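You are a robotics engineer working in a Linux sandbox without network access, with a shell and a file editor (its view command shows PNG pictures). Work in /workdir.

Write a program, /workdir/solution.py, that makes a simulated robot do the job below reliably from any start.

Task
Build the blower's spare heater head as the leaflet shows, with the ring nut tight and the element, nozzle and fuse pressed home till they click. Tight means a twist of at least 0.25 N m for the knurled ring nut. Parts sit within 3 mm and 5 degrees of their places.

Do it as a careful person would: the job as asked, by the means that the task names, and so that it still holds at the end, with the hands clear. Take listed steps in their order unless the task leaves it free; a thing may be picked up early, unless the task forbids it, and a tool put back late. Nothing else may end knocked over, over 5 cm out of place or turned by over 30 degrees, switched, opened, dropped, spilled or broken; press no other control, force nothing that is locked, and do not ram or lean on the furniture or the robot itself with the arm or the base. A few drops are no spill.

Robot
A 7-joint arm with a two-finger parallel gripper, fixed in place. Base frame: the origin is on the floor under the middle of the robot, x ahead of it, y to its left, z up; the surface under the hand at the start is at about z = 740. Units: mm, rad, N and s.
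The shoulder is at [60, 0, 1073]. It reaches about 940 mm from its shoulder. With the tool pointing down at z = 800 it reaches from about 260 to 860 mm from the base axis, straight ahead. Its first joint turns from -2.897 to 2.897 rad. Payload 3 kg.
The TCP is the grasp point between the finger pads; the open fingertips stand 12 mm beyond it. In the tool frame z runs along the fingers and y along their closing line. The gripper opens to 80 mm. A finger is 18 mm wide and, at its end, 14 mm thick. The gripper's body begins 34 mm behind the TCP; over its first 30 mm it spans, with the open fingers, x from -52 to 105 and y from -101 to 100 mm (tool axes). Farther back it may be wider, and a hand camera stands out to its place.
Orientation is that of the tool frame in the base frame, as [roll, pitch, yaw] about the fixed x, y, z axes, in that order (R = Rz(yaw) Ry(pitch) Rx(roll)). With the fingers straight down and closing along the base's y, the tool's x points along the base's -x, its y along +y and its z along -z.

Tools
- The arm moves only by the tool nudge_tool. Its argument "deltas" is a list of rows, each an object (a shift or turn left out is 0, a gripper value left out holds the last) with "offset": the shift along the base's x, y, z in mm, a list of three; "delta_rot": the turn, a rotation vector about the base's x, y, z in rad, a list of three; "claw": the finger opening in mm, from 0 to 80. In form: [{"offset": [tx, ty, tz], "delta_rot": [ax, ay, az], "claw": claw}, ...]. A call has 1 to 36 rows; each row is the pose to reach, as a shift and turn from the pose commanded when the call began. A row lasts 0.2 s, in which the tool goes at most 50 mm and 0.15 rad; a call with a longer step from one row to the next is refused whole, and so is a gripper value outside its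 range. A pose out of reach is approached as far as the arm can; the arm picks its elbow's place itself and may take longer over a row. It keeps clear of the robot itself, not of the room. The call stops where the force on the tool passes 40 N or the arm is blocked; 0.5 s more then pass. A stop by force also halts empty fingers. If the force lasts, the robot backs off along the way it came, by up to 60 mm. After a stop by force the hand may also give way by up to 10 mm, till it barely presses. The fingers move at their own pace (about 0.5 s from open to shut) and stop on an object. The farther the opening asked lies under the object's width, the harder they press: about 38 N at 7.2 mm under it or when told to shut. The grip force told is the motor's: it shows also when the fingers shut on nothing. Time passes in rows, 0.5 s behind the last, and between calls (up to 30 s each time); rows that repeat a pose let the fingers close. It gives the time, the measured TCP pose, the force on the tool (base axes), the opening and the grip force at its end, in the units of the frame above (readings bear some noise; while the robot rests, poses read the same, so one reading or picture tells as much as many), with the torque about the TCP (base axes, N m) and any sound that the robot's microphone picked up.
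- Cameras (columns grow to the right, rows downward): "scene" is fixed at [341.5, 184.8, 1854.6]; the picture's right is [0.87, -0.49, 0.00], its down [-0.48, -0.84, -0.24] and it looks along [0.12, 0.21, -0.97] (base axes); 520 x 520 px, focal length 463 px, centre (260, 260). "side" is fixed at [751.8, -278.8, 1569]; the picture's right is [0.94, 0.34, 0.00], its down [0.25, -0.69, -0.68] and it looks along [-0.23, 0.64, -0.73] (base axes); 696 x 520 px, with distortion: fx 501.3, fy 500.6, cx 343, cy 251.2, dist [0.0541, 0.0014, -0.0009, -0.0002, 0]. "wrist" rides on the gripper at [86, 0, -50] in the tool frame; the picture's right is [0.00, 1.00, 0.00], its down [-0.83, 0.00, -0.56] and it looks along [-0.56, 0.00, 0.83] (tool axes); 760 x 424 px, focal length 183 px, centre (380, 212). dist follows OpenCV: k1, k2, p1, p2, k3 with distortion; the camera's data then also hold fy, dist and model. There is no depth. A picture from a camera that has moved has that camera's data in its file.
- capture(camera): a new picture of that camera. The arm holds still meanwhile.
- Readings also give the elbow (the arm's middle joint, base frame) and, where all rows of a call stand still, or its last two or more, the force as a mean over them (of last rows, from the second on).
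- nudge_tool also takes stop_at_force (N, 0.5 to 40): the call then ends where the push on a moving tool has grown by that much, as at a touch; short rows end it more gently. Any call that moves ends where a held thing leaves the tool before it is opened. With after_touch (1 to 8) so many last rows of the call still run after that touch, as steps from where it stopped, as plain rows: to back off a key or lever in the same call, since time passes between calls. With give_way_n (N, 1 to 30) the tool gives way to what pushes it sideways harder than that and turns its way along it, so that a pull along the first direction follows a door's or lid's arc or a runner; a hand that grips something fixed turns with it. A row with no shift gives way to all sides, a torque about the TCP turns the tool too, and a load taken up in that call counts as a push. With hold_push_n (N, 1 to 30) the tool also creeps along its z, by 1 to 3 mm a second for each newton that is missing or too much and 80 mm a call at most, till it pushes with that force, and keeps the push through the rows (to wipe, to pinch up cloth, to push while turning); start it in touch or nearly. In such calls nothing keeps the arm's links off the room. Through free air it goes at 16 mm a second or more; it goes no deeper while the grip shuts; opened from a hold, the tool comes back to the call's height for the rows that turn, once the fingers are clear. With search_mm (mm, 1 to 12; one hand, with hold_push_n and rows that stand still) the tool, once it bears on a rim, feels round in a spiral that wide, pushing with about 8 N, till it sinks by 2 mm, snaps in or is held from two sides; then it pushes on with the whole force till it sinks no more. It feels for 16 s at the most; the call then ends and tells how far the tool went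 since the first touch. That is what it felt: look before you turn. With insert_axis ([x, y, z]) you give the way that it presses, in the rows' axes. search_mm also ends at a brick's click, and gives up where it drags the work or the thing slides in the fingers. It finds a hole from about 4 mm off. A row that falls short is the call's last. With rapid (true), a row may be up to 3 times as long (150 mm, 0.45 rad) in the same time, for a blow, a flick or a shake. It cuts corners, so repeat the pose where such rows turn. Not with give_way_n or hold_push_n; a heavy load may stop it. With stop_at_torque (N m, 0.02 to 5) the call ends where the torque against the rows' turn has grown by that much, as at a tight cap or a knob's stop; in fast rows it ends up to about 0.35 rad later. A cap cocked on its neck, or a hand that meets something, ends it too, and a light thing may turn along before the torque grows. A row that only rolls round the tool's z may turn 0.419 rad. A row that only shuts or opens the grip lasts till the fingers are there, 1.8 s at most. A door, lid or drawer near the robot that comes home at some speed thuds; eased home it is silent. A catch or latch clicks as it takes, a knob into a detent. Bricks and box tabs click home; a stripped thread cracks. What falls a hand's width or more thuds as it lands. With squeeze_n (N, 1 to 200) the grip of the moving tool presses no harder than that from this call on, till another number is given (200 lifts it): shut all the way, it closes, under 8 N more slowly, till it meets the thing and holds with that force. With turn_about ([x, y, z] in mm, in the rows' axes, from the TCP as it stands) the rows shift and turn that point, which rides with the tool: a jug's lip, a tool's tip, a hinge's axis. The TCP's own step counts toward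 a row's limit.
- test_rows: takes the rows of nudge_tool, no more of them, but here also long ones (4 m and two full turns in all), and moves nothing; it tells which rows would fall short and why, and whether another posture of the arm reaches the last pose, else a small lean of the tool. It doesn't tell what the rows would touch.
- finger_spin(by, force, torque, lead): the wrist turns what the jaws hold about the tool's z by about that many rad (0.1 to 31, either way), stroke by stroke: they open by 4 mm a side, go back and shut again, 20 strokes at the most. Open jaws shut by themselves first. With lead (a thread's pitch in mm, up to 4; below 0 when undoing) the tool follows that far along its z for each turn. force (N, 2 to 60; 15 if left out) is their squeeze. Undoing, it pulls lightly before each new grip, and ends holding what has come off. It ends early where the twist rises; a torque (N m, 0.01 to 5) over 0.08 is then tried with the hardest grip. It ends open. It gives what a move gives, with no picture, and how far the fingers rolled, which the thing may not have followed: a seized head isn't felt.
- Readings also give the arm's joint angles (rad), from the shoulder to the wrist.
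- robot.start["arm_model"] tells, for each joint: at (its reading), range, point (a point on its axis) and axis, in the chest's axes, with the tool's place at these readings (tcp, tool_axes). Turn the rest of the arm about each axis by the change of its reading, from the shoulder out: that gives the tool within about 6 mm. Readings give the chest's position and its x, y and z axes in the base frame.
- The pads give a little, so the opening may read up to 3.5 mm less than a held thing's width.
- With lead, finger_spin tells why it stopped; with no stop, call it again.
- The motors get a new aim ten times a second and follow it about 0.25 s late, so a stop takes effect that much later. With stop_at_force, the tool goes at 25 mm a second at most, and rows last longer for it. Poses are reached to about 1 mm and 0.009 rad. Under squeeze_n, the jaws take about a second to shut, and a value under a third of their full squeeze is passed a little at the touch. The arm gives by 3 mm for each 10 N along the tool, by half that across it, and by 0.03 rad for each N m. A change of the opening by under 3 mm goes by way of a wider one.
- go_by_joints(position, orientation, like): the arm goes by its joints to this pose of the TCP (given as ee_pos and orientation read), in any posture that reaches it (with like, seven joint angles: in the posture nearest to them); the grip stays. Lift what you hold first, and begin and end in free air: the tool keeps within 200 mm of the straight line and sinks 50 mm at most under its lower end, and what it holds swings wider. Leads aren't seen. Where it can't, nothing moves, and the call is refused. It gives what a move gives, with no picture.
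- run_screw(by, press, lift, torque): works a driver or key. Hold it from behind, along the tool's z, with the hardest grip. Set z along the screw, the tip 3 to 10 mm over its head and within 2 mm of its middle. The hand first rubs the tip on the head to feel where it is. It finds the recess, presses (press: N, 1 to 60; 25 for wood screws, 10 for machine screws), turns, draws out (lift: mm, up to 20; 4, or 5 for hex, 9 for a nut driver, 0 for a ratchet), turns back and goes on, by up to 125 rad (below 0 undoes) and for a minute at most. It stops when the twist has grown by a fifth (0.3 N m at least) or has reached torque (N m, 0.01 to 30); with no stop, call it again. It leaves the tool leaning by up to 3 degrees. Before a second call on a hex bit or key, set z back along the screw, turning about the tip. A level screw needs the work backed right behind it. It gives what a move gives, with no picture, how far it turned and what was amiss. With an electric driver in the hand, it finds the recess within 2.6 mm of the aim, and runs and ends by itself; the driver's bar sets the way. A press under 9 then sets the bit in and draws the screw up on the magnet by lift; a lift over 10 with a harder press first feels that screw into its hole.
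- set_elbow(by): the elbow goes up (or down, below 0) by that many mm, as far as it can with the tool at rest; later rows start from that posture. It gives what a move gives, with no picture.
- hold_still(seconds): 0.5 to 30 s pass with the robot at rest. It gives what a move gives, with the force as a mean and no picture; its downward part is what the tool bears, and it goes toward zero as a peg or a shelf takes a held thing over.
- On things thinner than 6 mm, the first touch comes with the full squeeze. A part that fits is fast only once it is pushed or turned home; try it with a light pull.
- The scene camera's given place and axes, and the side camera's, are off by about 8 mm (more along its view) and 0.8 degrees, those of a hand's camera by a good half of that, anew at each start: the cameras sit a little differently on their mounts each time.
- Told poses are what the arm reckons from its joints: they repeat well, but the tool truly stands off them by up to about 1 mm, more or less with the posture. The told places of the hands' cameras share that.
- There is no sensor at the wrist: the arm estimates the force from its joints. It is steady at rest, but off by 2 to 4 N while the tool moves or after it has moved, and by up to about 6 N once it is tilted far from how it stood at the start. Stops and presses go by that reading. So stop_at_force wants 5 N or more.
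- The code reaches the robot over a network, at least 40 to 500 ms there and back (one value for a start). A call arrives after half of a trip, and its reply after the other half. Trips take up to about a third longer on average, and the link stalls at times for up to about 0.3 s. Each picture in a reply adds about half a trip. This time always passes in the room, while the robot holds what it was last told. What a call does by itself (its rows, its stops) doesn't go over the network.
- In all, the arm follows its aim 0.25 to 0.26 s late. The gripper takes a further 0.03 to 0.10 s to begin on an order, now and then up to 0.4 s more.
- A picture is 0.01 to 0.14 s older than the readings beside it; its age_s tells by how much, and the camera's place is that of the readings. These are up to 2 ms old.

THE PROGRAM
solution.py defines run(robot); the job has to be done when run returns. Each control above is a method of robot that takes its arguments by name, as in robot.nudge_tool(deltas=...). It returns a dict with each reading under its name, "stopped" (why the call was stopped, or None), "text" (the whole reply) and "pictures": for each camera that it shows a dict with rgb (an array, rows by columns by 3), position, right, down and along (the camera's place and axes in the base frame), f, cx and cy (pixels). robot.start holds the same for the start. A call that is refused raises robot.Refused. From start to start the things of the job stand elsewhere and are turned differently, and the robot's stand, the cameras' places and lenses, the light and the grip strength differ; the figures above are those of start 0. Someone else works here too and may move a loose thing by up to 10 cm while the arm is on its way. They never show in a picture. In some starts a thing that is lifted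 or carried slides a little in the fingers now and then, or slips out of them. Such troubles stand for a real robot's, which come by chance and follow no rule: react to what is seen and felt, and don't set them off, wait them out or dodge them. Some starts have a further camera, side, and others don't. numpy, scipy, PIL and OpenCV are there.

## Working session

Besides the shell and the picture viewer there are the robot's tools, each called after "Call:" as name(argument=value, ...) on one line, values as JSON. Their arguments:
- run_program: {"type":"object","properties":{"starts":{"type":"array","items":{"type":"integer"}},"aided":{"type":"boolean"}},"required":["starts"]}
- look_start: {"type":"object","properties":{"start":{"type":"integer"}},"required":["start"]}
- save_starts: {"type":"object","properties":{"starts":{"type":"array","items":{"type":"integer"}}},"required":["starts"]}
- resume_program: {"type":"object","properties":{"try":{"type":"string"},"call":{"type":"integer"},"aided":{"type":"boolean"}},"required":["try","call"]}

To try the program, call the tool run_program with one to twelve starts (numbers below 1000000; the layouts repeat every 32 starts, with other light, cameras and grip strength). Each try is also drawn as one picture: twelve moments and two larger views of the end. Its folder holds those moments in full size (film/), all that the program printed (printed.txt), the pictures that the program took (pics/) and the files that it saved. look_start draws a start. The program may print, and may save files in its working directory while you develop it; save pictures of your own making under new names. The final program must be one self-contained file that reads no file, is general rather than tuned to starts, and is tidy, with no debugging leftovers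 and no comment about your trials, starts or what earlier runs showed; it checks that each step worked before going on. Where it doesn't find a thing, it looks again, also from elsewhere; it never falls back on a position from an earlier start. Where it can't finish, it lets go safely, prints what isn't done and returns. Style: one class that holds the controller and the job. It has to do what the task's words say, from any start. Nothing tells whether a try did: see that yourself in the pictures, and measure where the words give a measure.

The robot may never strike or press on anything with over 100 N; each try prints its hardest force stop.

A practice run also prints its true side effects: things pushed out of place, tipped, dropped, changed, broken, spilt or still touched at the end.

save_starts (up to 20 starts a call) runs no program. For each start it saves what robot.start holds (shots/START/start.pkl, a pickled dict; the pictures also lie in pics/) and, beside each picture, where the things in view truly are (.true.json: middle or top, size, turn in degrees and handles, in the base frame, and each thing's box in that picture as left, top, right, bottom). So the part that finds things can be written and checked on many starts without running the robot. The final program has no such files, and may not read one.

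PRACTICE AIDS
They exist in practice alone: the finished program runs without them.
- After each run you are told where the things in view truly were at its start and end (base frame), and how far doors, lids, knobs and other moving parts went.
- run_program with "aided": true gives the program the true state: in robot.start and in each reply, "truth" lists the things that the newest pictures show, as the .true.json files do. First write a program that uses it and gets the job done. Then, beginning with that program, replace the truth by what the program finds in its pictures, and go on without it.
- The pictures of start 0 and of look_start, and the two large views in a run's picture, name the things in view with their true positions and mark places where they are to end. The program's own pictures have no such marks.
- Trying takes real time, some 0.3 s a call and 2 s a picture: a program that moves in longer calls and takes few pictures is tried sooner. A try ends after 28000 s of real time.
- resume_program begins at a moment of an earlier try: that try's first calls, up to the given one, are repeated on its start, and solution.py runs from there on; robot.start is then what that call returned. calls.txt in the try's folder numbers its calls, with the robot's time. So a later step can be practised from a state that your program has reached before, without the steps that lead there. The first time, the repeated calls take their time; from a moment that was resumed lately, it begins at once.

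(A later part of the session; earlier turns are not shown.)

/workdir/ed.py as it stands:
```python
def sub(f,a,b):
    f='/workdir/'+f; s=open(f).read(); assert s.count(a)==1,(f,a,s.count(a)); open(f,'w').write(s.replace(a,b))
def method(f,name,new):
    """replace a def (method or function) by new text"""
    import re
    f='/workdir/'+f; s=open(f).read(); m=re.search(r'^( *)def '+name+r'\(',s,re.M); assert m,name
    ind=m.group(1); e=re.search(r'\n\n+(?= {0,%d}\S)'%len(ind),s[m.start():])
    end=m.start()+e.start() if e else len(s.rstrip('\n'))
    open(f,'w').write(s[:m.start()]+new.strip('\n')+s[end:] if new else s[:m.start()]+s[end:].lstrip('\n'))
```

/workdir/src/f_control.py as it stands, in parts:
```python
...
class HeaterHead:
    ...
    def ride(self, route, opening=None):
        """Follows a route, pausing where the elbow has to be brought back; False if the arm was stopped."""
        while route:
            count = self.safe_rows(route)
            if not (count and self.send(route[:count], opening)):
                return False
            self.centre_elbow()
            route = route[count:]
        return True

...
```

Call:
run_program(starts=[173,168,176,178,179,180,182,183,184,185])

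```text
start 173: the program ran to its end; ended at 807 s after 445 calls; force stops 0; side effects: none; picture: runs/054_start173/film.png
truly, at the start (base frame, mm): heater housing middle [668.0, 178.0, 778.0], turned 1.0 degrees; mica sleeve middle [460.0, 463.0, 785.0], turned -105.0 degrees; diffuser disc middle [586.0, 426.0, 752.0], turned 7.0 degrees; ribbed guard middle [525.0, 53.0, 800.0], turned 173.0 degrees; heating element middle [654.0, 480.0, 810.0], turned -91.0 degrees; knurled ring nut middle [733.0, -114.0, 750.0], turned 85.0 degrees; copper nozzle middle [748.0, -270.0, 766.0], turned 14.0 degrees; thermal fuse middle [737.0, 14.0, 760.0], turned 34.0 degrees
truly, at the end (base frame, mm): heater housing middle [668.0, 178.0, 778.0], turned 1.0 degrees; mica sleeve middle [653.0, 167.0, 849.0], turned -105.0 degrees; diffuser disc middle [653.0, 168.0, 902.0], turned -6.0 degrees; ribbed guard middle [653.0, 168.0, 876.0], turned 173.0 degrees; heating element middle [653.0, 168.0, 853.0], turned -180.0 degrees; knurled ring nut middle [653.0, 168.0, 814.0], turned 69.0 degrees; copper nozzle middle [654.0, 169.0, 948.0], turned 16.0 degrees; thermal fuse middle [715.0, 168.0, 791.0], turned -175.0 degrees; guard board middle [592.0, -170.0, 755.0], turned -88.0 degrees; element board middle [611.0, 531.0, 757.0], turned -91.0 degrees; heater leaflet middle [906.0, 410.0, 873.0], turned -83.0 degrees
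Something has come loose: pressing the element home again.
The heater head is built.
807 s

start 168: the program ran to its end; ended at 838 s after 425 calls; force stops 0; side effects: none; picture: runs/054_start168/film.png
truly, at the start (base frame, mm): heater housing middle [668.0, -2.0, 778.0], turned -126.0 degrees; mica sleeve middle [479.0, 282.0, 785.0], turned -99.0 degrees; diffuser disc middle [448.0, 216.0, 746.0], turned -123.0 degrees; ribbed guard middle [479.0, -199.0, 800.0], turned 18.0 degrees; heating element middle [665.0, 186.0, 810.0], turned -98.0 degrees; knurled ring nut middle [451.0, -512.0, 750.0], turned 72.0 degrees; copper nozzle middle [772.0, -270.0, 766.0], turned -80.0 degrees; thermal fuse middle [682.0, -169.0, 760.0], turned 24.0 degrees; element board middle [628.0, 242.0, 757.0], turned -98.0 degrees
truly, at the end (base frame, mm): heater housing middle [668.0, -2.0, 778.0], turned -125.0 degrees; mica sleeve middle [668.0, 16.0, 849.0], turned -104.0 degrees; diffuser disc middle [668.0, 17.0, 902.0], turned -130.0 degrees; ribbed guard middle [668.0, 17.0, 876.0], turned 28.0 degrees; heating element middle [668.0, 17.0, 853.0], turned -125.0 degrees; knurled ring nut middle [668.0, 17.0, 814.0], turned 48.0 degrees; copper nozzle middle [668.0, 17.0, 947.0], turned -68.0 degrees; thermal fuse middle [633.0, -34.0, 791.0], turned 95.0 degrees; element board middle [628.0, 242.0, 757.0], turned -98.0 degrees; heater leaflet middle [929.0, 195.0, 873.0], turned -90.0 degrees
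The heater head is built.
838 s

start 176: the program ran to its end; ended at 851 s after 456 calls; force stops 0; side effects: none; picture: runs/054_start176/film.png
truly, at the start (base frame, mm): heater housing middle [478.0, 539.0, 778.0], turned 133.0 degrees; mica sleeve middle [288.0, 786.0, 757.0], turned -60.0 degrees; diffuser disc middle [352.0, 607.0, 746.0], turned -42.0 degrees; ribbed guard middle [351.0, 366.0, 800.0], turned 23.0 degrees; heating element middle [229.0, 687.0, 810.0], turned -60.0 degrees; knurled ring nut middle [526.0, 137.0, 750.0], turned 39.0 degrees; copper nozzle middle [630.0, 410.0, 766.0], turned -117.0 degrees; thermal fuse middle [811.0, 345.0, 760.0], turned 22.0 degrees; guard board middle [672.0, 245.0, 755.0], turned -45.0 degrees
truly, at the end (base frame, mm): heater housing middle [478.0, 539.0, 778.0], turned 133.0 degrees; mica sleeve middle [496.0, 536.0, 849.0], turned -155.0 degrees; diffuser disc middle [496.0, 535.0, 902.0], turned -43.0 degrees; ribbed guard middle [495.0, 535.0, 876.0], turned 21.0 degrees; heating element middle [495.0, 535.0, 853.0], turned -47.0 degrees; knurled ring nut middle [495.0, 535.0, 814.0], turned 79.0 degrees; copper nozzle middle [496.0, 536.0, 948.0], turned -118.0 degrees; thermal fuse middle [453.0, 580.0, 791.0], turned 22.0 degrees; heater leaflet middle [462.0, 849.0, 873.0], turned -41.0 degrees; guard board middle [672.0, 245.0, 755.0], turned -45.0 degrees; element board middle [165.0, 708.0, 757.0], turned -60.0 degrees
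The heater head is built.
851 s

start 178: the program ran to its end; ended at 893 s after 454 calls; force stops 0; side effects: none; picture: runs/054_start178/film.png
truly, at the start (base frame, mm): heater housing middle [592.0, 481.0, 778.0], turned -46.0 degrees; mica sleeve middle [212.0, 832.0, 757.0], turned -126.0 degrees; diffuser disc middle [507.0, 642.0, 746.0], turned 37.0 degrees; ribbed guard middle [775.0, 137.0, 809.0], turned 31.0 degrees; heating element middle [368.0, 688.0, 810.0], turned -38.0 degrees; knurled ring nut middle [553.0, 316.0, 750.0], turned -18.0 degrees; copper nozzle middle [636.0, 195.0, 771.0], turned -164.0 degrees; thermal fuse middle [702.0, 166.0, 769.0], turned -118.0 degrees
truly, at the end (base frame, mm): heater housing middle [592.0, 481.0, 778.0], turned -46.0 degrees; mica sleeve middle [574.0, 485.0, 849.0], turned 136.0 degrees; diffuser disc middle [575.0, 484.0, 902.0], turned 38.0 degrees; ribbed guard middle [575.0, 484.0, 876.0], turned 30.0 degrees; heating element middle [574.0, 484.0, 853.0], turned -46.0 degrees; knurled ring nut middle [574.0, 484.0, 814.0], turned -34.0 degrees; copper nozzle middle [575.0, 484.0, 947.0], turned -161.0 degrees; thermal fuse middle [618.0, 440.0, 791.0], turned -116.0 degrees; guard board middle [778.0, 209.0, 755.0], turned -45.0 degrees; element board middle [301.0, 683.0, 757.0], turned -38.0 degrees
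The heater head is built.
892 s

start 179: the program ran to its end; ended at 949 s after 464 calls; force stops 0; side effects: none; picture: runs/054_start179/film.png
truly, at the start (base frame, mm): heater housing middle [648.0, -26.0, 778.0], turned 17.0 degrees; mica sleeve middle [718.0, 495.0, 785.0], turned -80.0 degrees; diffuser disc middle [535.0, 441.0, 755.0], turned 24.0 degrees; ribbed guard middle [631.0, -161.0, 800.0], turned 40.0 degrees; heating element middle [636.0, 337.0, 810.0], turned -86.0 degrees; knurled ring nut middle [418.0, -383.0, 750.0], turned -32.0 degrees; copper nozzle middle [432.0, -62.0, 766.0], turned 148.0 degrees; thermal fuse middle [569.0, -180.0, 748.0], turned 4.0 degrees; guard board middle [598.0, -302.0, 755.0], turned -90.0 degrees
truly, at the end (base frame, mm): heater housing middle [648.0, -26.0, 778.0], turned 16.0 degrees; mica sleeve middle [636.0, -41.0, 849.0], turned -68.0 degrees; diffuser disc middle [636.0, -40.0, 902.0], turned 23.0 degrees; ribbed guard middle [636.0, -40.0, 876.0], turned 41.0 degrees; heating element middle [636.0, -40.0, 853.0], turned -164.0 degrees; knurled ring nut middle [636.0, -40.0, 814.0], turned -45.0 degrees; copper nozzle middle [636.0, -39.0, 947.0], turned 150.0 degrees; thermal fuse middle [695.0, -22.0, 791.0], turned 99.0 degrees; guard board middle [598.0, -302.0, 755.0], turned -90.0 degrees; element board middle [588.0, 383.0, 757.0], turned -86.0 degrees
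Something has come loose: pressing the element home again.
The heater head is built.
948 s

start 180: the program ran to its end; ended at 914 s after 457 calls; force stops 0; side effects: none; picture: runs/054_start180/film.png
truly, at the start (base frame, mm): heater housing middle [629.0, 42.0, 778.0], turned 85.0 degrees; mica sleeve middle [720.0, 341.0, 757.0], turned -109.0 degrees; diffuser disc middle [736.0, 242.0, 746.0], turned -64.0 degrees; ribbed guard middle [532.0, -219.0, 800.0], turned 20.0 degrees; heating element middle [595.0, 340.0, 810.0], turned -73.0 degrees; knurled ring nut middle [659.0, -103.0, 750.0], turned -44.0 degrees; copper nozzle middle [545.0, -413.0, 775.0], turned 119.0 degrees; thermal fuse middle [576.0, -113.0, 760.0], turned -97.0 degrees; element board middle [538.0, 375.0, 757.0], turned -73.0 degrees
truly, at the end (base frame, mm): heater housing middle [629.0, 42.0, 778.0], turned 85.0 degrees; mica sleeve middle [638.0, 26.0, 849.0], turned -79.0 degrees; diffuser disc middle [638.0, 26.0, 902.0], turned -55.0 degrees; ribbed guard middle [638.0, 26.0, 876.0], turned 29.0 degrees; heating element middle [638.0, 26.0, 853.0], turned -95.0 degrees; knurled ring nut middle [638.0, 26.0, 814.0], turned -40.0 degrees; copper nozzle middle [639.0, 27.0, 948.0], turned 115.0 degrees; thermal fuse middle [644.0, 87.0, 791.0], turned -59.0 degrees; element board middle [538.0, 375.0, 757.0], turned -73.0 degrees; guard board middle [640.0, -382.0, 755.0], turned -100.0 degrees
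Looking for the nut.
The nozzle has slipped out of the fingers.
Looking for the nozzle.
The heater head is built.
914 s

start 182: the program ran to its end; ended at 767 s after 408 calls; force stops 0; side effects: none; picture: runs/054_start182/film.png
truly, at the start (base frame, mm): heater housing middle [534.0, -44.0, 778.0], turned 106.0 degrees; mica sleeve middle [462.0, 218.0, 785.0], turned 62.0 degrees; diffuser disc middle [403.0, -13.0, 746.0], turned -171.0 degrees; ribbed guard middle [793.0, -308.0, 800.0], turned -142.0 degrees; heating element middle [665.0, 135.0, 810.0], turned -114.0 degrees; knurled ring nut middle [578.0, -204.0, 750.0], turned 23.0 degrees; copper nozzle middle [596.0, -450.0, 775.0], turned -118.0 degrees; thermal fuse middle [740.0, -374.0, 760.0], turned -172.0 degrees
truly, at the end (base frame, mm): heater housing middle [534.0, -44.0, 778.0], turned 106.0 degrees; mica sleeve middle [548.0, -55.0, 849.0], turned 62.0 degrees; diffuser disc middle [548.0, -55.0, 902.0], turned -170.0 degrees; ribbed guard middle [547.0, -56.0, 876.0], turned -142.0 degrees; heating element middle [547.0, -56.0, 853.0], turned -74.0 degrees; knurled ring nut middle [547.0, -56.0, 814.0], turned 8.0 degrees; copper nozzle middle [548.0, -56.0, 948.0], turned -117.0 degrees; thermal fuse middle [530.0, 4.0, 791.0], turned -173.0 degrees; element board middle [644.0, 199.0, 757.0], turned -114.0 degrees
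The heater head is built.
767 s

start 183: the program ran to its end; ended at 772 s after 419 calls; force stops 0; side effects: none; picture: runs/054_start183/film.png
truly, at the start (base frame, mm): heater housing middle [483.0, 357.0, 778.0], turned 123.0 degrees; mica sleeve middle [556.0, 461.0, 785.0], turned -101.0 degrees; diffuser disc middle [257.0, 746.0, 746.0], turned 142.0 degrees; ribbed guard middle [669.0, 454.0, 800.0], turned -92.0 degrees; heating element middle [406.0, 588.0, 810.0], turned -45.0 degrees; knurled ring nut middle [680.0, 300.0, 750.0], turned -141.0 degrees; copper nozzle middle [917.0, 81.0, 775.0], turned -154.0 degrees; thermal fuse middle [801.0, 93.0, 769.0], turned -80.0 degrees; guard board middle [834.0, 86.0, 755.0], turned -42.0 degrees
truly, at the end (base frame, mm): heater housing middle [483.0, 358.0, 778.0], turned 123.0 degrees; mica sleeve middle [499.0, 351.0, 849.0], turned -97.0 degrees; diffuser disc middle [500.0, 350.0, 902.0], turned 143.0 degrees; ribbed guard middle [500.0, 351.0, 876.0], turned -89.0 degrees; heating element middle [500.0, 350.0, 853.0], turned -57.0 degrees; knurled ring nut middle [500.0, 350.0, 814.0], turned -159.0 degrees; copper nozzle middle [499.0, 351.0, 947.0], turned -149.0 degrees; thermal fuse middle [466.0, 402.0, 791.0], turned -122.0 degrees; element board middle [339.0, 591.0, 757.0], turned -45.0 degrees
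The heater head is built.
772 s

start 184: the program ran to its end; ended at 849 s after 503 calls; force stops 0; side effects: none; picture: runs/054_start184/film.png
truly, at the start (base frame, mm): heater housing middle [643.0, 451.0, 778.0], turned -111.0 degrees; mica sleeve middle [495.0, 495.0, 785.0], turned -2.0 degrees; diffuser disc middle [434.0, 691.0, 754.0], turned 19.0 degrees; ribbed guard middle [936.0, 230.0, 809.0], turned 141.0 degrees; heating element middle [383.0, 710.0, 810.0], turned -23.0 degrees; knurled ring nut middle [852.0, 145.0, 759.0], turned 2.0 degrees; copper nozzle middle [680.0, 284.0, 766.0], turned 106.0 degrees; thermal fuse middle [880.0, 296.0, 769.0], turned 137.0 degrees; element board middle [319.0, 688.0, 757.0], turned -23.0 degrees
truly, at the end (base frame, mm): heater housing middle [643.0, 451.0, 778.0], turned -112.0 degrees; mica sleeve middle [639.0, 469.0, 849.0], turned -8.0 degrees; diffuser disc middle [640.0, 469.0, 902.0], turned -10.0 degrees; ribbed guard middle [640.0, 469.0, 876.0], turned 179.0 degrees; heating element middle [639.0, 469.0, 853.0], turned -112.0 degrees; knurled ring nut middle [639.0, 469.0, 814.0], turned -18.0 degrees; copper nozzle middle [639.0, 469.0, 948.0], turned 115.0 degrees; thermal fuse middle [616.0, 411.0, 791.0], turned 141.0 degrees; guard board middle [867.0, 190.0, 755.0], turned -44.0 degrees; element board middle [319.0, 688.0, 757.0], turned -23.0 degrees
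Something has come loose: pressing the element home again.
Looking for the nozzle.
The heater head is built.
849 s

start 185: the program ran to its end; ended at 896 s after 486 calls; force stops 0; side effects: none; picture: runs/054_start185/film.png
truly, at the start (base frame, mm): heater housing middle [648.0, 544.0, 778.0], turned 170.0 degrees; mica sleeve middle [484.0, 589.0, 785.0], turned -159.0 degrees; diffuser disc middle [190.0, 778.0, 746.0], turned 88.0 degrees; ribbed guard middle [497.0, 307.0, 800.0], turned -98.0 degrees; heating element middle [362.0, 628.0, 810.0], turned -67.0 degrees; knurled ring nut middle [464.0, 207.0, 750.0], turned -18.0 degrees; copper nozzle middle [867.0, 242.0, 766.0], turned -34.0 degrees; thermal fuse middle [390.0, 529.0, 760.0], turned 114.0 degrees; element board middle [301.0, 656.0, 757.0], turned -67.0 degrees
truly, at the end (base frame, mm): heater housing middle [648.0, 544.0, 778.0], turned 170.0 degrees; mica sleeve middle [664.0, 551.0, 849.0], turned -95.0 degrees; ribbed guard middle [665.0, 551.0, 876.0], turned -18.0 degrees; heating element middle [664.0, 551.0, 853.0], turned -10.0 degrees; knurled ring nut middle [664.0, 551.0, 814.0], turned 46.0 degrees; copper nozzle middle [665.0, 551.0, 947.0], turned -28.0 degrees; thermal fuse middle [603.0, 562.0, 791.0], turned 119.0 degrees; element board middle [301.0, 656.0, 757.0], turned -67.0 degrees; guard board middle [742.0, 174.0, 755.0], turned -45.0 degrees; heater leaflet middle [512.0, 877.0, 873.0], turned -45.0 degrees
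The heater head is built.
896 s
```

```bash
cd /workdir; cat src/*.py > dev/final_v3.py; echo leant:; grep -c leant runs/054_*/log.txt; echo; grep -n -E "FAILED|REFUSED|back_out|elbow_can_rise|trace error|thud|crack" runs/054_*/log.txt | cut -c1-200 | head -30; echo; grep -c safe_rows runs/054_*/log.txt; echo; for f in runs/054_*/log.txt; do echo $f $(grep "wrench True" $f | tail -1 | sed 's/.*N[0-9]* ft//; s/lag.*//' | awk '{m=0; for(i=1;i<=NF;i++) if($i>m)m=$i; print m}') $(grep -c "heard: snap" $f) $(grep -c "heard: pop" $f); done
```

```text
leant:
runs/054_start168/log.txt:0
runs/054_start173/log.txt:0
runs/054_start176/log.txt:0
runs/054_start178/log.txt:0
runs/054_start179/log.txt:0
runs/054_start180/log.txt:0
runs/054_start182/log.txt:0
runs/054_start183/log.txt:0
runs/054_start184/log.txt:0
runs/054_start185/log.txt:0

runs/054_start168/log.txt:194:   >> 392 REFUSED go_by_joints it found no way there; nothing moved
runs/054_start180/log.txt:174:   >> 352 713.0 ['heard: thud', 'stopped in row 15: the held thing left the tool; the commanded pose is now the measured one']
runs/054_start180/log.txt:175: 352  713.0 travel FAILED [637.97  25.13 990.14] gap 123.9 q[-0.34  0.21  0.18  2.07 -0.05  0.86 -0.34]
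runs/054_start183/log.txt:205:   >> 389 REFUSED go_by_joints it found no way there; nothing moved

runs/054_start168/log.txt:2
runs/054_start173/log.txt:1
runs/054_start176/log.txt:0
runs/054_start178/log.txt:2
runs/054_start179/log.txt:0
runs/054_start180/log.txt:1
runs/054_start182/log.txt:1
runs/054_start183/log.txt:3
runs/054_start184/log.txt:2
runs/054_start185/log.txt:2

runs/054_start168/log.txt 0.66 3 0
runs/054_start173/log.txt 0.86 4 1
runs/054_start176/log.txt 0.75 3 0
runs/054_start178/log.txt 0.54 3 0
runs/054_start179/log.txt 0.89 4 1
runs/054_start180/log.txt 1.00 3 0
runs/054_start182/log.txt 1.17 3 0
runs/054_start183/log.txt 0.31 3 0
runs/054_start184/log.txt 0.94 4 1
runs/054_start185/log.txt 1.12 3 0
```

```bash
cd /workdir && for r in 054_start173 054_start179 054_start184 053_start171 053_start174; do echo "== $r"; grep -n -B7 -A5 "heard: pop" runs/$r/log.txt | cut -c1-190 | head -16; done
```

```text
== 054_start173
44-  94  173.9 sink True to 178.3 foot [  0.14   0.64 178.17] off [0.05 0.47] lag [0.3 0.5 0.2] c1
45-  95  175.8 sink True to 174.2 foot [ -0.16  -0.76 173.97] off [-0.25 -0.93] lag [-0.  -0.7 -0. ] c1
46-  96  177.6 sink True to 170.0 foot [  0.04  -0.06 169.77] off [-0.05 -0.23] lag [ 0.  -0.5 -0.2] c1
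47-  97  178.9 sink True to 167.0 foot [  0.24   0.04 166.77] off [ 0.15 -0.13] lag [ 0.2 -0.5 -0.5] c1
48-  97  178.9 feed True
49-  99  183.9 sink True to 147.0 foot [  0.55   0.49 147.66] lag [0.2 0.  0.1] c1
50- 100  186.9 sink True to 115.0 foot [  0.75   0.49 114.66] lag [ 0.4  0.  -0.3] c1
51:   >> 102 188.8 ['heard: pop']
52- 105  192.2 confirm True housing [667.9 178.3 778.4] y0.6 t0.0 d[-0.11  0.4   0.  ] sup 0.64/203 
53- 105  192.2 confirm True sleeve [652.4 167.5 849.9] y0.6 t0.0 d[-0.66 -0.24  0.  ] sup 0.62/105 
54- 105  192.2 insert sleeve True c0
55- 107  195.9 swing_joints True q[ 0.22  0.39  0.01  1.8  -0.01  0.95 -0.81]
56- 109  197.0 confirm True housing [668.1 178.3 778.4] y0.6 t0.0 d[ 0.21 -0.01  0.  ] sup 0.63/207 
== 054_start179
48-  98  209.4 sink True to 178.4 foot [ -0.36   0.12 178.37] off [0.02 0.15] lag [0.1 0.1 0.4] c1
49-  99  211.1 sink True to 174.4 foot [ -0.26   0.22 173.57] off [0.12 0.25] lag [ 0.2  0.2 -0.4] c1
50- 100  213.1 sink True to 169.6 foot [ -0.06   0.42 169.67] off [0.32 0.45] lag [ 0.4  0.5 -0.3] c1
51- 101  214.6 sink True to 167.0 foot [ -1.16   0.12 167.67] off [-0.78  0.15] lag [-0.5  0.4  0.3] c1
52- 101  214.6 feed True
53- 103  219.8 sink True to 147.0 foot [ -0.36  -0.18 147.07] lag [0.3 0.1 0.2] c1
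54- 104  222.9 sink True to 115.0 foot [ -0.36  -0.48 114.27] lag [ 0.3 -0.2 -0.5] c1
55:   >> 106 225.2 ['heard: pop']
56- 109  228.8 confirm True housing [647.7 -26.  778.2] y16.8 t0.0 d[ 0.14 -0.17  0.01] sup 0.69/187 
57- 109  228.8 confirm True sleeve [636.1 -40.5 849.7] y16.7 t0.0 d[ 0.1  -0.73  0.01] sup 0.65/105 
58- 109  228.8 insert sleeve True c0
59- 112  236.6 confirm True housing [648.  -26.  778.2] y16.8 t0.0 d[0.34 0.01 0.  ] sup 0.59/192 
60-   >> 119 247.6 ['heard: snap']
== 054_start184
90- 165  284.4 sink True to 173.8 foot [ -0.02  -0.64 174.13] off [-0.02 -0.64] lag [-0.1 -0.6  0.1] c1
91- 166  286.1 sink True to 170.1 foot [  0.08   0.16 169.83] off [0.08 0.16] lag [ 0.  -0.1 -0.2] c1
92- 167  287.9 sink True to 165.8 foot [ -0.32  -0.24 166.13] off [-0.32 -0.24] lag [-0.4 -0.5  0.1] c1
93- 168  289.7 sink True to 162.1 foot [ -0.22   0.36 161.93] off [-0.22  0.36] lag [-0.4  0.  -0.1] c1
94- 169  291.4 sink True to 157.9 foot [  0.58   0.16 158.53] off [0.58 0.16] lag [ 0.3 -0.   0.5] c1
95- 170  293.2 sink True to 154.5 foot [ -0.02   0.06 154.13] off [-0.02  0.06] lag [-0.  -0.   0.1] c1
96- 171  294.8 sink True to 150.1 foot [  0.03  -0.33 150.83] off [ 0.03 -0.33] lag [-0.1 -0.4  0.8] c1
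97:   >> 172 296.2 ['heard: pop', "stopped in row 4: the force on the tool changed by as much as was asked; the commanded pose now lies on the row's line, as far along as the tool got"]
98- 172  296.2 sink False to 146.8 foot [ -0.37  -0.86 150.63] off [-0.37 -0.86] lag [-0.4 -1.   0.6] c0
99- 174  299.2 sink False to 148.8 foot [ -0.37  -0.31 150.73] off [-0.38 -0.31] lag [-0.2 -0.3  2. ] c0
100-   >> 176 301.9 ["stopped in row 5: the force on the tool changed by as much as was asked; the commanded pose now lies on the row's line, as far along as the tool got"]
101- 176  301.9 sink False to 149.4 foot [  0.03  -0.33 150.63] off [ 0.03 -0.33] lag [-0.1 -0.4  0. ] c0
102-   >> 178 304.9 ["stopped in row 5: the force on the tool changed by as much as was asked; the commanded pose now lies on the row's line, as far along as the tool got"]
== 053_start171
43-  92  180.8 sink True to 181.9 foot [  0.35   0.34 181.77] off [0.13 0.29] lag [-0.   0.1 -0.2] c1
44-  93  182.7 sink True to 177.8 foot [  0.55   0.14 177.87] off [0.33 0.09] lag [ 0.2 -0.  -0.1] c1
45-  94  184.6 sink True to 173.9 foot [  0.55   0.04 174.07] off [ 0.33 -0.01] lag [ 0.3 -0.1  0.1] c1
46-  95  186.5 sink True to 170.1 foot [  0.75   0.04 170.37] off [ 0.53 -0.01] lag [ 0.6 -0.1  0.4] c1
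47-  96  188.3 sink True to 167.0 foot [  0.05  -0.06 166.67] off [-0.17 -0.11] lag [ 0.2 -0.2  0.1] c1
48-  96  188.3 feed True
49-  98  193.2 sink True to 147.0 foot [  0.15  -0.26 147.17] lag [ 0.3 -0.4 -0.1] c1
50:   >> 99 196.3 ['heard: pop']
51-  99  196.3 sink True to 115.0 foot [ -0.17   0.15 114.67] lag [-0.1 -0.1 -0.4] c0
52- 104  202.0 confirm True housing [596.2 -66.9 778.2] y128.2 t0.0 d[0.04 0.13 0.  ] sup 0.60/199 
53- 104  202.0 confirm True sleeve [613.3 -72.7 849.7] y128.2 t0.0 d[ 0.04 -0.03  0.  ] sup 0.53/105 
54- 104  202.0 insert sleeve True c0
55- 107  205.1 confirm True housing [596.5 -66.9 778.2] y128.2 t0.0 d[ 0.26  0.07 -0.  ] sup 0.58/193 
== 053_start174
42-  90  182.1 sink True to 181.9 foot [  0.22   0.42 182.01] off [0.53 0.11] lag [0.4 0.  0. ] c1
43-  91  184.1 sink True to 178.0 foot [ -0.38   0.72 178.61] off [-0.07  0.41] lag [0.1 0.4 0.6] c1
44-  92  186.0 sink True to 174.6 foot [ -0.48   0.62 173.81] off [-0.17  0.31] lag [-0.   0.4 -0.2] c1
45-  93  187.9 sink True to 169.8 foot [ -0.38   0.32 170.01] off [-0.07  0.01] lag [-0.   0.3  0. ] c1
46-  94  189.7 sink True to 167.0 foot [ -0.68   0.32 166.71] off [-0.37  0.01] lag [-0.3  0.3 -0.3] c1
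47-  94  189.7 feed True
48-  96  194.3 sink True to 147.0 foot [  0.12   0.52 147.61] lag [0.5 0.5 0.3] c1
49:   >> 97 197.5 ['heard: pop']
50-  97  197.5 sink True to 115.0 foot [ -0.38   0.52 114.91] lag [-0.   0.5  0.3] c0
51- 102  203.7 confirm True housing [465.5  84.1 778.5] y39.9 t0.0 d[0.15 0.35 0.  ] sup 0.66/152 
52- 102  203.7 confirm True sleeve [459.8  66.6 850. ] y39.9 t0.0 d[-0.38  0.11  0.  ] sup 0.63/105 
53- 102  203.7 insert sleeve True c0
54- 105  206.8 confirm True housing [465.5  84.1 778.5] y39.8 t0.0 d[ 0.01 -0.01 -0.  ] sup 0.64/191 
```

```bash
cd /workdir && grep -n -E "wrench|height_of" runs/054_start183/log.txt | cut -c1-260; echo; grep -h "wrench True" runs/05[34]_*/log.txt | cut -c1-200 | awk 'NR<=44'; echo; grep -n -E "disc|guard" runs/054_start185/log.txt | cut -c1-170 | head -24; grep -n "FIRM" src/*.py
```

```text
169: 305  571.9 wrench True 56.9 56.9 57.0 57.1 57.0 76.0 76.0 N37 ft -0.69 -0.80 -0.11 0.15 0.22 lag 0.00 0.07 0.75 0.86 0.76
170: 312  579.0 wrench True 56.6 56.6 56.8 57.0 57.0 76.0 76.0 N37 ft -0.65 -0.71 0.23 0.31 0.26 lag 0.00 0.00 1.11 0.98 0.88
174: 322  599.0 height_of nut 64.0
227: 418  772.2 height_of nut 64.3
228: 418  772.2 height_of nozzle 180.5
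229: 418  772.2 height_of fuse 31.7

 295  588.6 wrench True 56.5 56.5 56.5 56.5 56.5 56.5 56.5 56.5 76.5 76.5 N39 ft 0.23 0.32 0.44 0.55 0.55 1.00 0.97 0.89 lag 0.00 0.00 0.30 0.30 0.57 0.64 0.74 0.61
 303  598.2 wrench True 56.2 56.2 56.0 55.8 55.8 55.8 75.8 75.8 N39 ft 0.08 0.12 0.33 0.32 0.84 0.54 lag 0.00 -0.00 0.36 0.78 0.99 0.89
 328  617.6 wrench True 56.7 56.7 56.7 56.7 56.7 75.6 75.6 N42 ft 0.32 0.16 0.99 1.20 1.07 lag 0.00 -0.10 0.92 0.89 0.82
 335  624.9 wrench True 56.2 56.2 56.2 56.2 56.2 76.1 76.1 N42 ft 0.14 0.30 1.15 1.27 1.08 lag 0.00 0.00 1.08 1.21 1.15
 299  599.9 wrench True 56.9 56.9 56.9 56.7 55.9 55.9 55.9 55.9 55.9 55.9 75.9 75.9 N23 ft -0.49 -0.33 -0.17 -0.03 -0.07 0.16 0.23 0.55 0.80 0.36 lag 0.00 0.00 0.41 0.35 0.04 0.32 0.49 0.62 0.80 0.63
 313  616.9 wrench True 57.5 57.5 57.5 57.2 57.2 56.7 56.4 55.9 55.9 55.9 56.2 56.2 76.2 76.2 N23 ft 0.12 -0.07 0.43 0.28 0.17 0.21 0.22 0.15 0.30 0.71 0.83 0.50 lag 0.00 0.07 0.38 0.59 0.35 0.11 0.29
 342  641.7 wrench True 57.0 57.0 57.0 56.6 56.0 55.7 55.7 55.7 55.7 75.8 75.8 N36 ft 0.24 0.27 0.89 0.84 0.00 0.59 1.20 1.25 1.24 lag 0.00 0.00 0.57 0.51 -0.38 0.41 0.59 0.93 0.83
 355  656.0 wrench True 57.0 57.0 57.0 57.0 56.6 56.3 55.7 55.7 55.7 55.7 55.7 75.8 75.8 N36 ft 0.61 0.58 0.93 0.85 0.91 0.50 0.36 0.85 1.44 1.57 1.20 lag 0.00 0.00 0.60 0.50 0.30 0.07 -0.07 0.40 0.88
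 293  591.8 wrench True 56.4 56.4 56.3 55.8 55.7 55.7 55.7 55.7 55.6 55.6 75.6 75.6 N43 ft -0.40 -0.27 -0.18 -0.07 0.15 0.25 0.39 0.53 0.71 0.54 lag 0.00 0.00 0.18 0.00 0.36 0.31 0.44 0.64 0.91 0.78
 300  600.5 wrench True 57.1 57.1 57.1 57.0 57.0 76.0 76.0 N43 ft -0.20 0.18 0.53 0.62 0.51 lag 0.00 0.09 0.73 0.84 0.71
 301  600.4 wrench True 57.0 57.0 57.0 57.0 57.0 57.0 75.9 75.9 N37 ft 0.22 0.11 0.48 0.63 0.80 0.63 lag 0.00 -0.00 0.42 0.49 0.72 0.62
 310  611.1 wrench True 56.6 56.6 56.8 56.8 56.8 56.8 56.8 75.9 75.9 N37 ft 0.42 0.35 0.81 0.94 1.05 0.98 0.75 lag 0.00 0.01 0.45 0.54 0.67 0.84 0.78
 292  542.0 wrench True 56.1 56.1 55.9 55.7 55.4 55.4 75.4 75.4 N42 ft -0.44 -0.50 -0.26 -0.06 -0.09 -0.30 lag 0.00 0.07 0.58 0.75 0.79 0.66
 299  549.5 wrench True 56.1 56.1 55.9 55.7 55.7 75.7 75.7 N42 ft -0.64 -0.57 -0.90 -0.16 -0.27 lag 0.00 0.00 0.62 0.86 0.73
 331  612.2 wrench True 56.5 56.5 55.8 55.8 55.8 55.8 55.8 76.0 76.0 N27 ft -0.37 -0.09 -0.12 0.26 0.58 0.57 0.68 lag 0.00 0.00 -0.09 0.37 0.67 0.84 0.77
 341  622.9 wrench True 56.9 56.9 56.2 55.8 55.8 55.8 55.8 55.8 76.0 76.0 N27 ft -0.08 -0.11 -0.19 0.33 0.33 0.57 0.90 0.85 lag 0.00 0.00 -0.09 0.26 0.38 0.79 0.82 0.75
 394  819.0 wrench True 56.2 56.2 55.9 55.5 55.5 55.5 55.5 75.6 75.6 N44 ft 0.39 0.32 0.33 0.55 0.89 1.27 1.12 lag 0.00 0.00 0.20 0.48 0.57 0.97 0.88
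 404  831.1 wrench True 56.6 56.6 56.2 55.9 55.5 55.5 55.5 55.5 75.6 75.6 N44 ft -0.01 0.02 0.42 0.31 0.39 0.77 1.14 1.20 lag 0.00 -0.00 0.44 0.20 0.67 0.71 1.18 1.11
 292  540.9 wrench True 56.8 56.8 56.8 56.8 56.8 56.8 75.9 75.9 N34 ft 0.35 0.32 0.73 0.68 0.96 0.92 lag 0.00 -0.03 0.45 0.68 0.78 0.68
 299  548.1 wrench True 56.1 56.1 56.1 56.1 56.1 76.1 76.1 N34 ft 0.09 0.05 1.07 1.09 1.03 lag 0.00 0.03 1.07 0.90 0.90
 302  606.5 wrench True 57.5 57.5 57.5 57.2 57.2 57.2 56.7 56.2 55.9 55.9 55.9 56.2 56.2 76.2 76.2 N23 ft -0.41 -0.42 0.26 0.58 0.13 0.18 0.32 -0.10 0.39 0.54 0.64 0.22 0.40 lag 0.00 0.00 0.28 0.58 0.
 310  616.3 wrench True 57.2 57.2 57.2 57.5 57.5 57.5 76.4 76.4 N23 ft -0.55 -0.40 0.45 0.66 0.46 0.45 lag 0.00 0.03 0.83 0.54 0.38 0.35
 320  580.8 wrench True 56.2 56.2 55.8 55.8 55.8 55.8 55.8 76.0 76.0 N27 ft 0.08 -0.11 -0.15 0.52 0.67 0.61 0.51 lag 0.00 0.07 0.11 0.51 0.78 0.74 0.64
 330  591.5 wrench True 56.9 56.9 56.5 55.8 55.8 55.8 55.8 55.8 76.0 76.0 N27 ft 0.00 -0.05 0.32 -0.06 0.24 0.68 0.86 0.73 lag 0.00 0.00 0.31 -0.20 0.32 0.69 0.97 0.90
 318  619.1 wrench True 55.7 55.7 55.7 55.7 55.7 55.7 55.7 55.7 55.7 55.7 55.7 55.6 55.6 55.6 55.6 75.6 75.6 N31 ft -0.32 -0.25 -0.11 -0.04 -0.16 -0.18 -0.02 -0.19 0.03 0.02 0.18 0.25 0.18 0.56 0.14 l
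 325  629.0 wrench True 55.7 55.7 55.8 55.9 55.9 75.9 75.9 N31 ft -0.11 -0.03 0.63 0.75 0.48 lag 0.00 -0.03 0.63 0.84 0.74
 335  680.8 wrench True 56.4 56.4 56.3 56.3 56.3 56.3 56.3 56.3 56.3 76.3 76.3 N35 ft -0.31 -0.35 -0.22 -0.25 -0.30 0.13 -0.03 0.49 0.04 lag 0.00 -0.06 0.18 0.31 0.48 0.38 0.68 0.85 0.75
 345  692.8 wrench True 56.8 56.8 56.5 55.9 55.8 55.7 55.7 55.7 75.7 75.7 N35 ft 0.05 -0.29 0.25 -0.02 0.09 0.53 0.47 0.54 lag 0.00 -0.03 0.55 0.02 0.19 0.63 1.03 1.00
 320  667.3 wrench True 56.3 56.3 55.8 55.7 55.7 55.7 55.7 55.7 75.7 75.7 N34 ft 0.04 -0.07 -0.32 0.21 0.47 0.60 0.74 0.69 lag 0.00 0.03 -0.12 0.28 0.56 0.82 0.92 0.79
 331  681.2 wrench True 57.0 57.0 56.6 56.3 55.8 55.8 55.7 55.8 55.8 75.8 75.8 N34 ft 0.00 -0.02 0.27 0.26 -0.03 0.35 0.80 0.89 0.74 lag 0.00 -0.03 0.43 0.26 -0.00 0.36 0.74 0.85 0.78
 315  643.6 wrench True 57.3 57.3 57.3 57.3 57.4 57.3 76.3 76.3 N27 ft 0.30 0.36 0.84 0.78 0.95 0.93 lag 0.00 0.06 0.46 0.67 0.74 0.64
 323  653.1 wrench True 56.9 56.9 57.0 57.1 57.3 57.3 76.3 76.3 N27 ft 0.10 0.17 0.73 1.00 0.98 0.77 lag 0.00 0.03 0.59 0.63 0.59 0.52
 287  558.8 wrench True 55.9 55.9 55.9 55.9 55.9 75.8 75.8 N25 ft 0.29 0.26 0.83 1.21 1.10 lag 0.00 0.00 0.83 0.90 0.83
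 294  566.7 wrench True 55.9 55.9 55.9 55.9 55.9 75.8 75.8 N25 ft 0.01 0.03 0.65 1.06 1.17 lag 0.00 0.00 0.67 0.96 0.89
 305  571.9 wrench True 56.9 56.9 57.0 57.1 57.0 76.0 76.0 N37 ft -0.69 -0.80 -0.11 0.15 0.22 lag 0.00 0.07 0.75 0.86 0.76
 312  579.0 wrench True 56.6 56.6 56.8 57.0 57.0 76.0 76.0 N37 ft -0.65 -0.71 0.23 0.31 0.26 lag 0.00 0.00 1.11 0.98 0.88
 351  607.6 wrench True 57.0 57.0 57.0 57.0 57.0 75.8 75.8 N44 ft -0.18 -0.03 0.78 0.68 0.45 lag 0.00 0.00 0.73 0.74 0.57
 358  614.9 wrench True 56.6 56.6 56.6 57.0 57.0 75.8 75.8 N44 ft 0.68 -0.31 0.91 0.94 0.94 lag 0.00 -0.00 0.86 0.87 0.54
 369  702.6 wrench True 55.6 55.6 55.6 55.6 55.6 55.6 55.6 55.6 55.6 55.6 55.6 55.6 55.6 75.7 75.7 N44 ft 0.12 -0.02 0.06 0.08 -0.01 0.40 0.30 0.69 0.26 0.63 0.83 0.77 0.35 lag 0.00 0.00 0.11 -0.01 0.
 377  712.1 wrench True 56.8 56.8 56.8 57.0 57.0 57.0 76.0 76.0 N44 ft -0.04 0.57 -0.19 1.12 1.11 0.85 lag 0.00 0.07 0.57 0.64 0.76 0.45

57: 114  224.5 inspect disc [190.8 778.2 745.4] y0.0 t0.0 sup 0.76 
61: 120  236.3 confirm True disc [190.5 778.2 745.4] y0.0 t0.0 d[-0.31 -0.01  0.  ] sup 0.79/67 
62: 126  246.7 measure_grip None w30.9 [ 8.45 -0.   14.07] ax-20.05 -> [ 8.17 -0.   13.73] ax-19.99 near 0.59/39 best 0.59 n3  disc [189.8 777.9 805.4] y0.0 t0.1 
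63: 126  246.7 take disc True c0.5 w30.9 q[ 1.32  1.01  0.07  1.22  0.35  0.75 -1.24]
65: 130  253.9 measure_grip None w30.9 [ 8.17 -0.   13.73] ax-19.99 -> [ 8.19  0.   13.78] ax-19.95 near 0.65/39 best 0.65 n3  disc [664.5 551.  949. ] y-40.2 t0.3 
75: 140  268.7 confirm True disc [664.1 550.7 901.8] y169.8 t0.0 d[0.32 0.35 0.01] sup 0.63/64 
76: 140  268.7 insert disc True c1
79: 148  282.9 inspect guard [497.4 306.5 800.8] y0.0 t0.0 sup 0.62 
80: 151  288.7 confirm True guard [497.7 306.7 800.8] y0.0 t0.0 d[ 0.26  0.26 -0.01] sup 0.66/209 
81: 157  299.4 measure_grip None w43.4 [-33.26   0.    91.22] ax20.02 -> [-33.25   0.06  91.39] ax20.18 near 0.60/127 best 0.60 n8  guard [498.  306.3 860.5] y-0.0 t0.3 
82: 157  299.4 take guard True c0.4 w43.4 q[ 0.83  0.32 -0.15  2.1  -0.27  0.96 -0.71]
83: 160  306.2 measure_grip None w43.4 [-33.25   0.06  91.39] ax20.18 -> [-33.21   0.12  91.33] ax20.22 near 0.60/126 best 0.60 n1  guard [ 664.4  550.2 1004.8] y79.9 t0.
113: 191  362.0 confirm True guard [665.1 550.4 876.8] y169.8 t0.0 d[0.14 0.15 0.  ] sup 0.73/210 
114: 191  362.0 insert guard True c1
123: 211  402.1 confirm True guard [664.7 550.7 876.8] y169.8 t0.0 d[ 0.46 -0.22 -0.01] sup 0.78/102 
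149: 244  473.0 confirm True guard [665.2 550.7 876.8] y169.9 t0.0 d[ 0.6  -0.45 -0.02] sup 0.68/156 
151: 247  480.3 confirm True guard [664.8 550.4 876.8] y169.9 t0.0 d[-0.35 -0.31 -0.04] sup 0.55/147 
195: 380  716.4 confirm True guard [665.2 550.3 876.7] y169.9 t0.0 d[ 0.33 -0.13 -0.02] sup 0.68/156 
211: 410  781.3 confirm True guard [664.6 550.1 876.7] y170.1 t0.0 d[ 0.49 -0.74 -0.  ] sup 0.53/160 
251:END ['element', 'sleeve', 'disc', 'guard', 'nut', 'tightening', 'nozzle', 'fuse', 'last check']
src/a_geom.py:24:FIRM = 0.35                                 # the twist in N m that the nut has to take, with a margin over 0.25
src/i_work.py:340:            firm = self.holds("nut") and (np.mean(torques[-3:]) > FIRM or self.width > min(widths) + 1.1)
```

View /workdir/runs/054_start185/film.png

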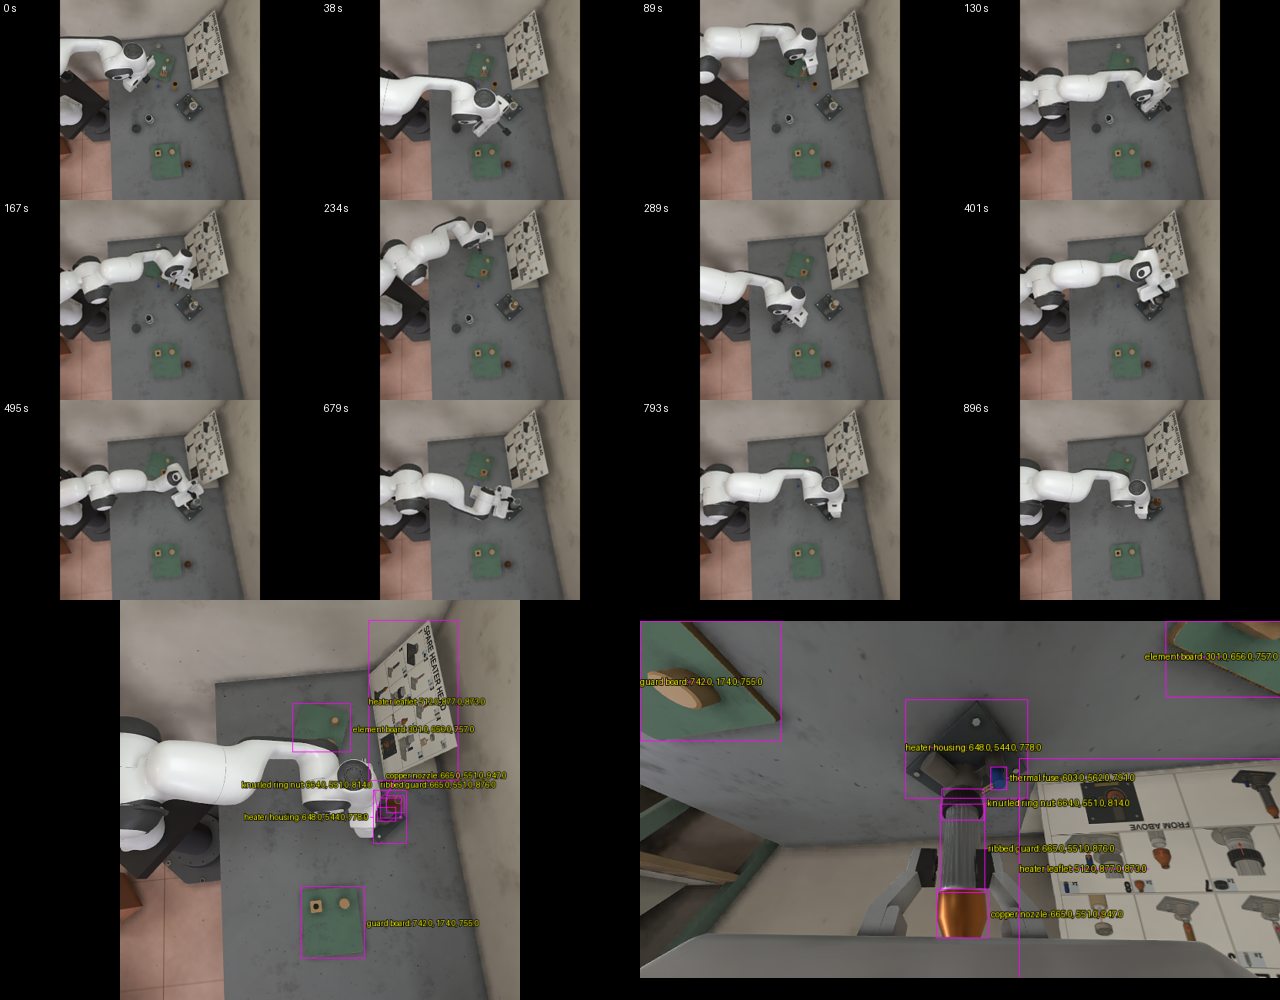

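```bash
cd /workdir && python3 - <<'E'
from ed import *
sub('src/f_control.py','''"""Follows a route, pausing where the elbow has to be brought back; False if the arm was stopped."""''','''"""Follows a route, pausing where the elbow has to be brought back; False if the arm can't go on."""''')
E
cat src/*.py > solution.py && python3 -m py_compile solution.py && awk 'length>120' solution.py | wc -l && grep -c '^class ' solution.py; grep -n -i -E "truth|pickle|open\(|debug|start [0-9]" solution.py; cp solution.py dev/final_v3.py; head -40 solution.py; python3 -m pyflakes solution.py 2>/dev/null | head
```

```text
0
1
"""Builds the blower's spare heater head: element, sleeve, disc, guard, ring nut, nozzle, fuse.

The hand camera looks over the table, and each thing is found by its colours and measured by fitting its outline.
Each part is then gripped, measured again in the fingers, fed onto the housing by feel and checked by sound and sight.
Lengths are in mm and angles in rad, in the robot's base frame unless said otherwise.
"""
import contextlib
import copy
import functools
import itertools
from types import SimpleNamespace as Record

import cv2
import numpy as np
from scipy import ndimage
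from scipy.optimize import least_squares
from scipy.spatial.transform import Rotation

UP = np.array([0.0, 0.0, 1.0])
TOOL_DOWN = np.diag([-1.0, 1.0, -1.0])
TABLE_Z = 740.0
TABLE_HALF = np.array([400.0, 600.0])
TURNS = np.arange(24) * np.pi / 12
FIRM = 0.35                                 # the twist in N m that the nut has to take, with a margin over 0.25
SEEN = 0.33                                 # the least support of an outline that is really there


# ---------------------------------------------------------------- geometry

def unit(v):
    return v / np.maximum(np.linalg.norm(v, axis=-1, keepdims=True), 1e-9)


def rot(vector):
    return Rotation.from_rotvec(vector).as_matrix()


def rot_vector(R):
    return Rotation.from_matrix(R).as_rotvec()
```

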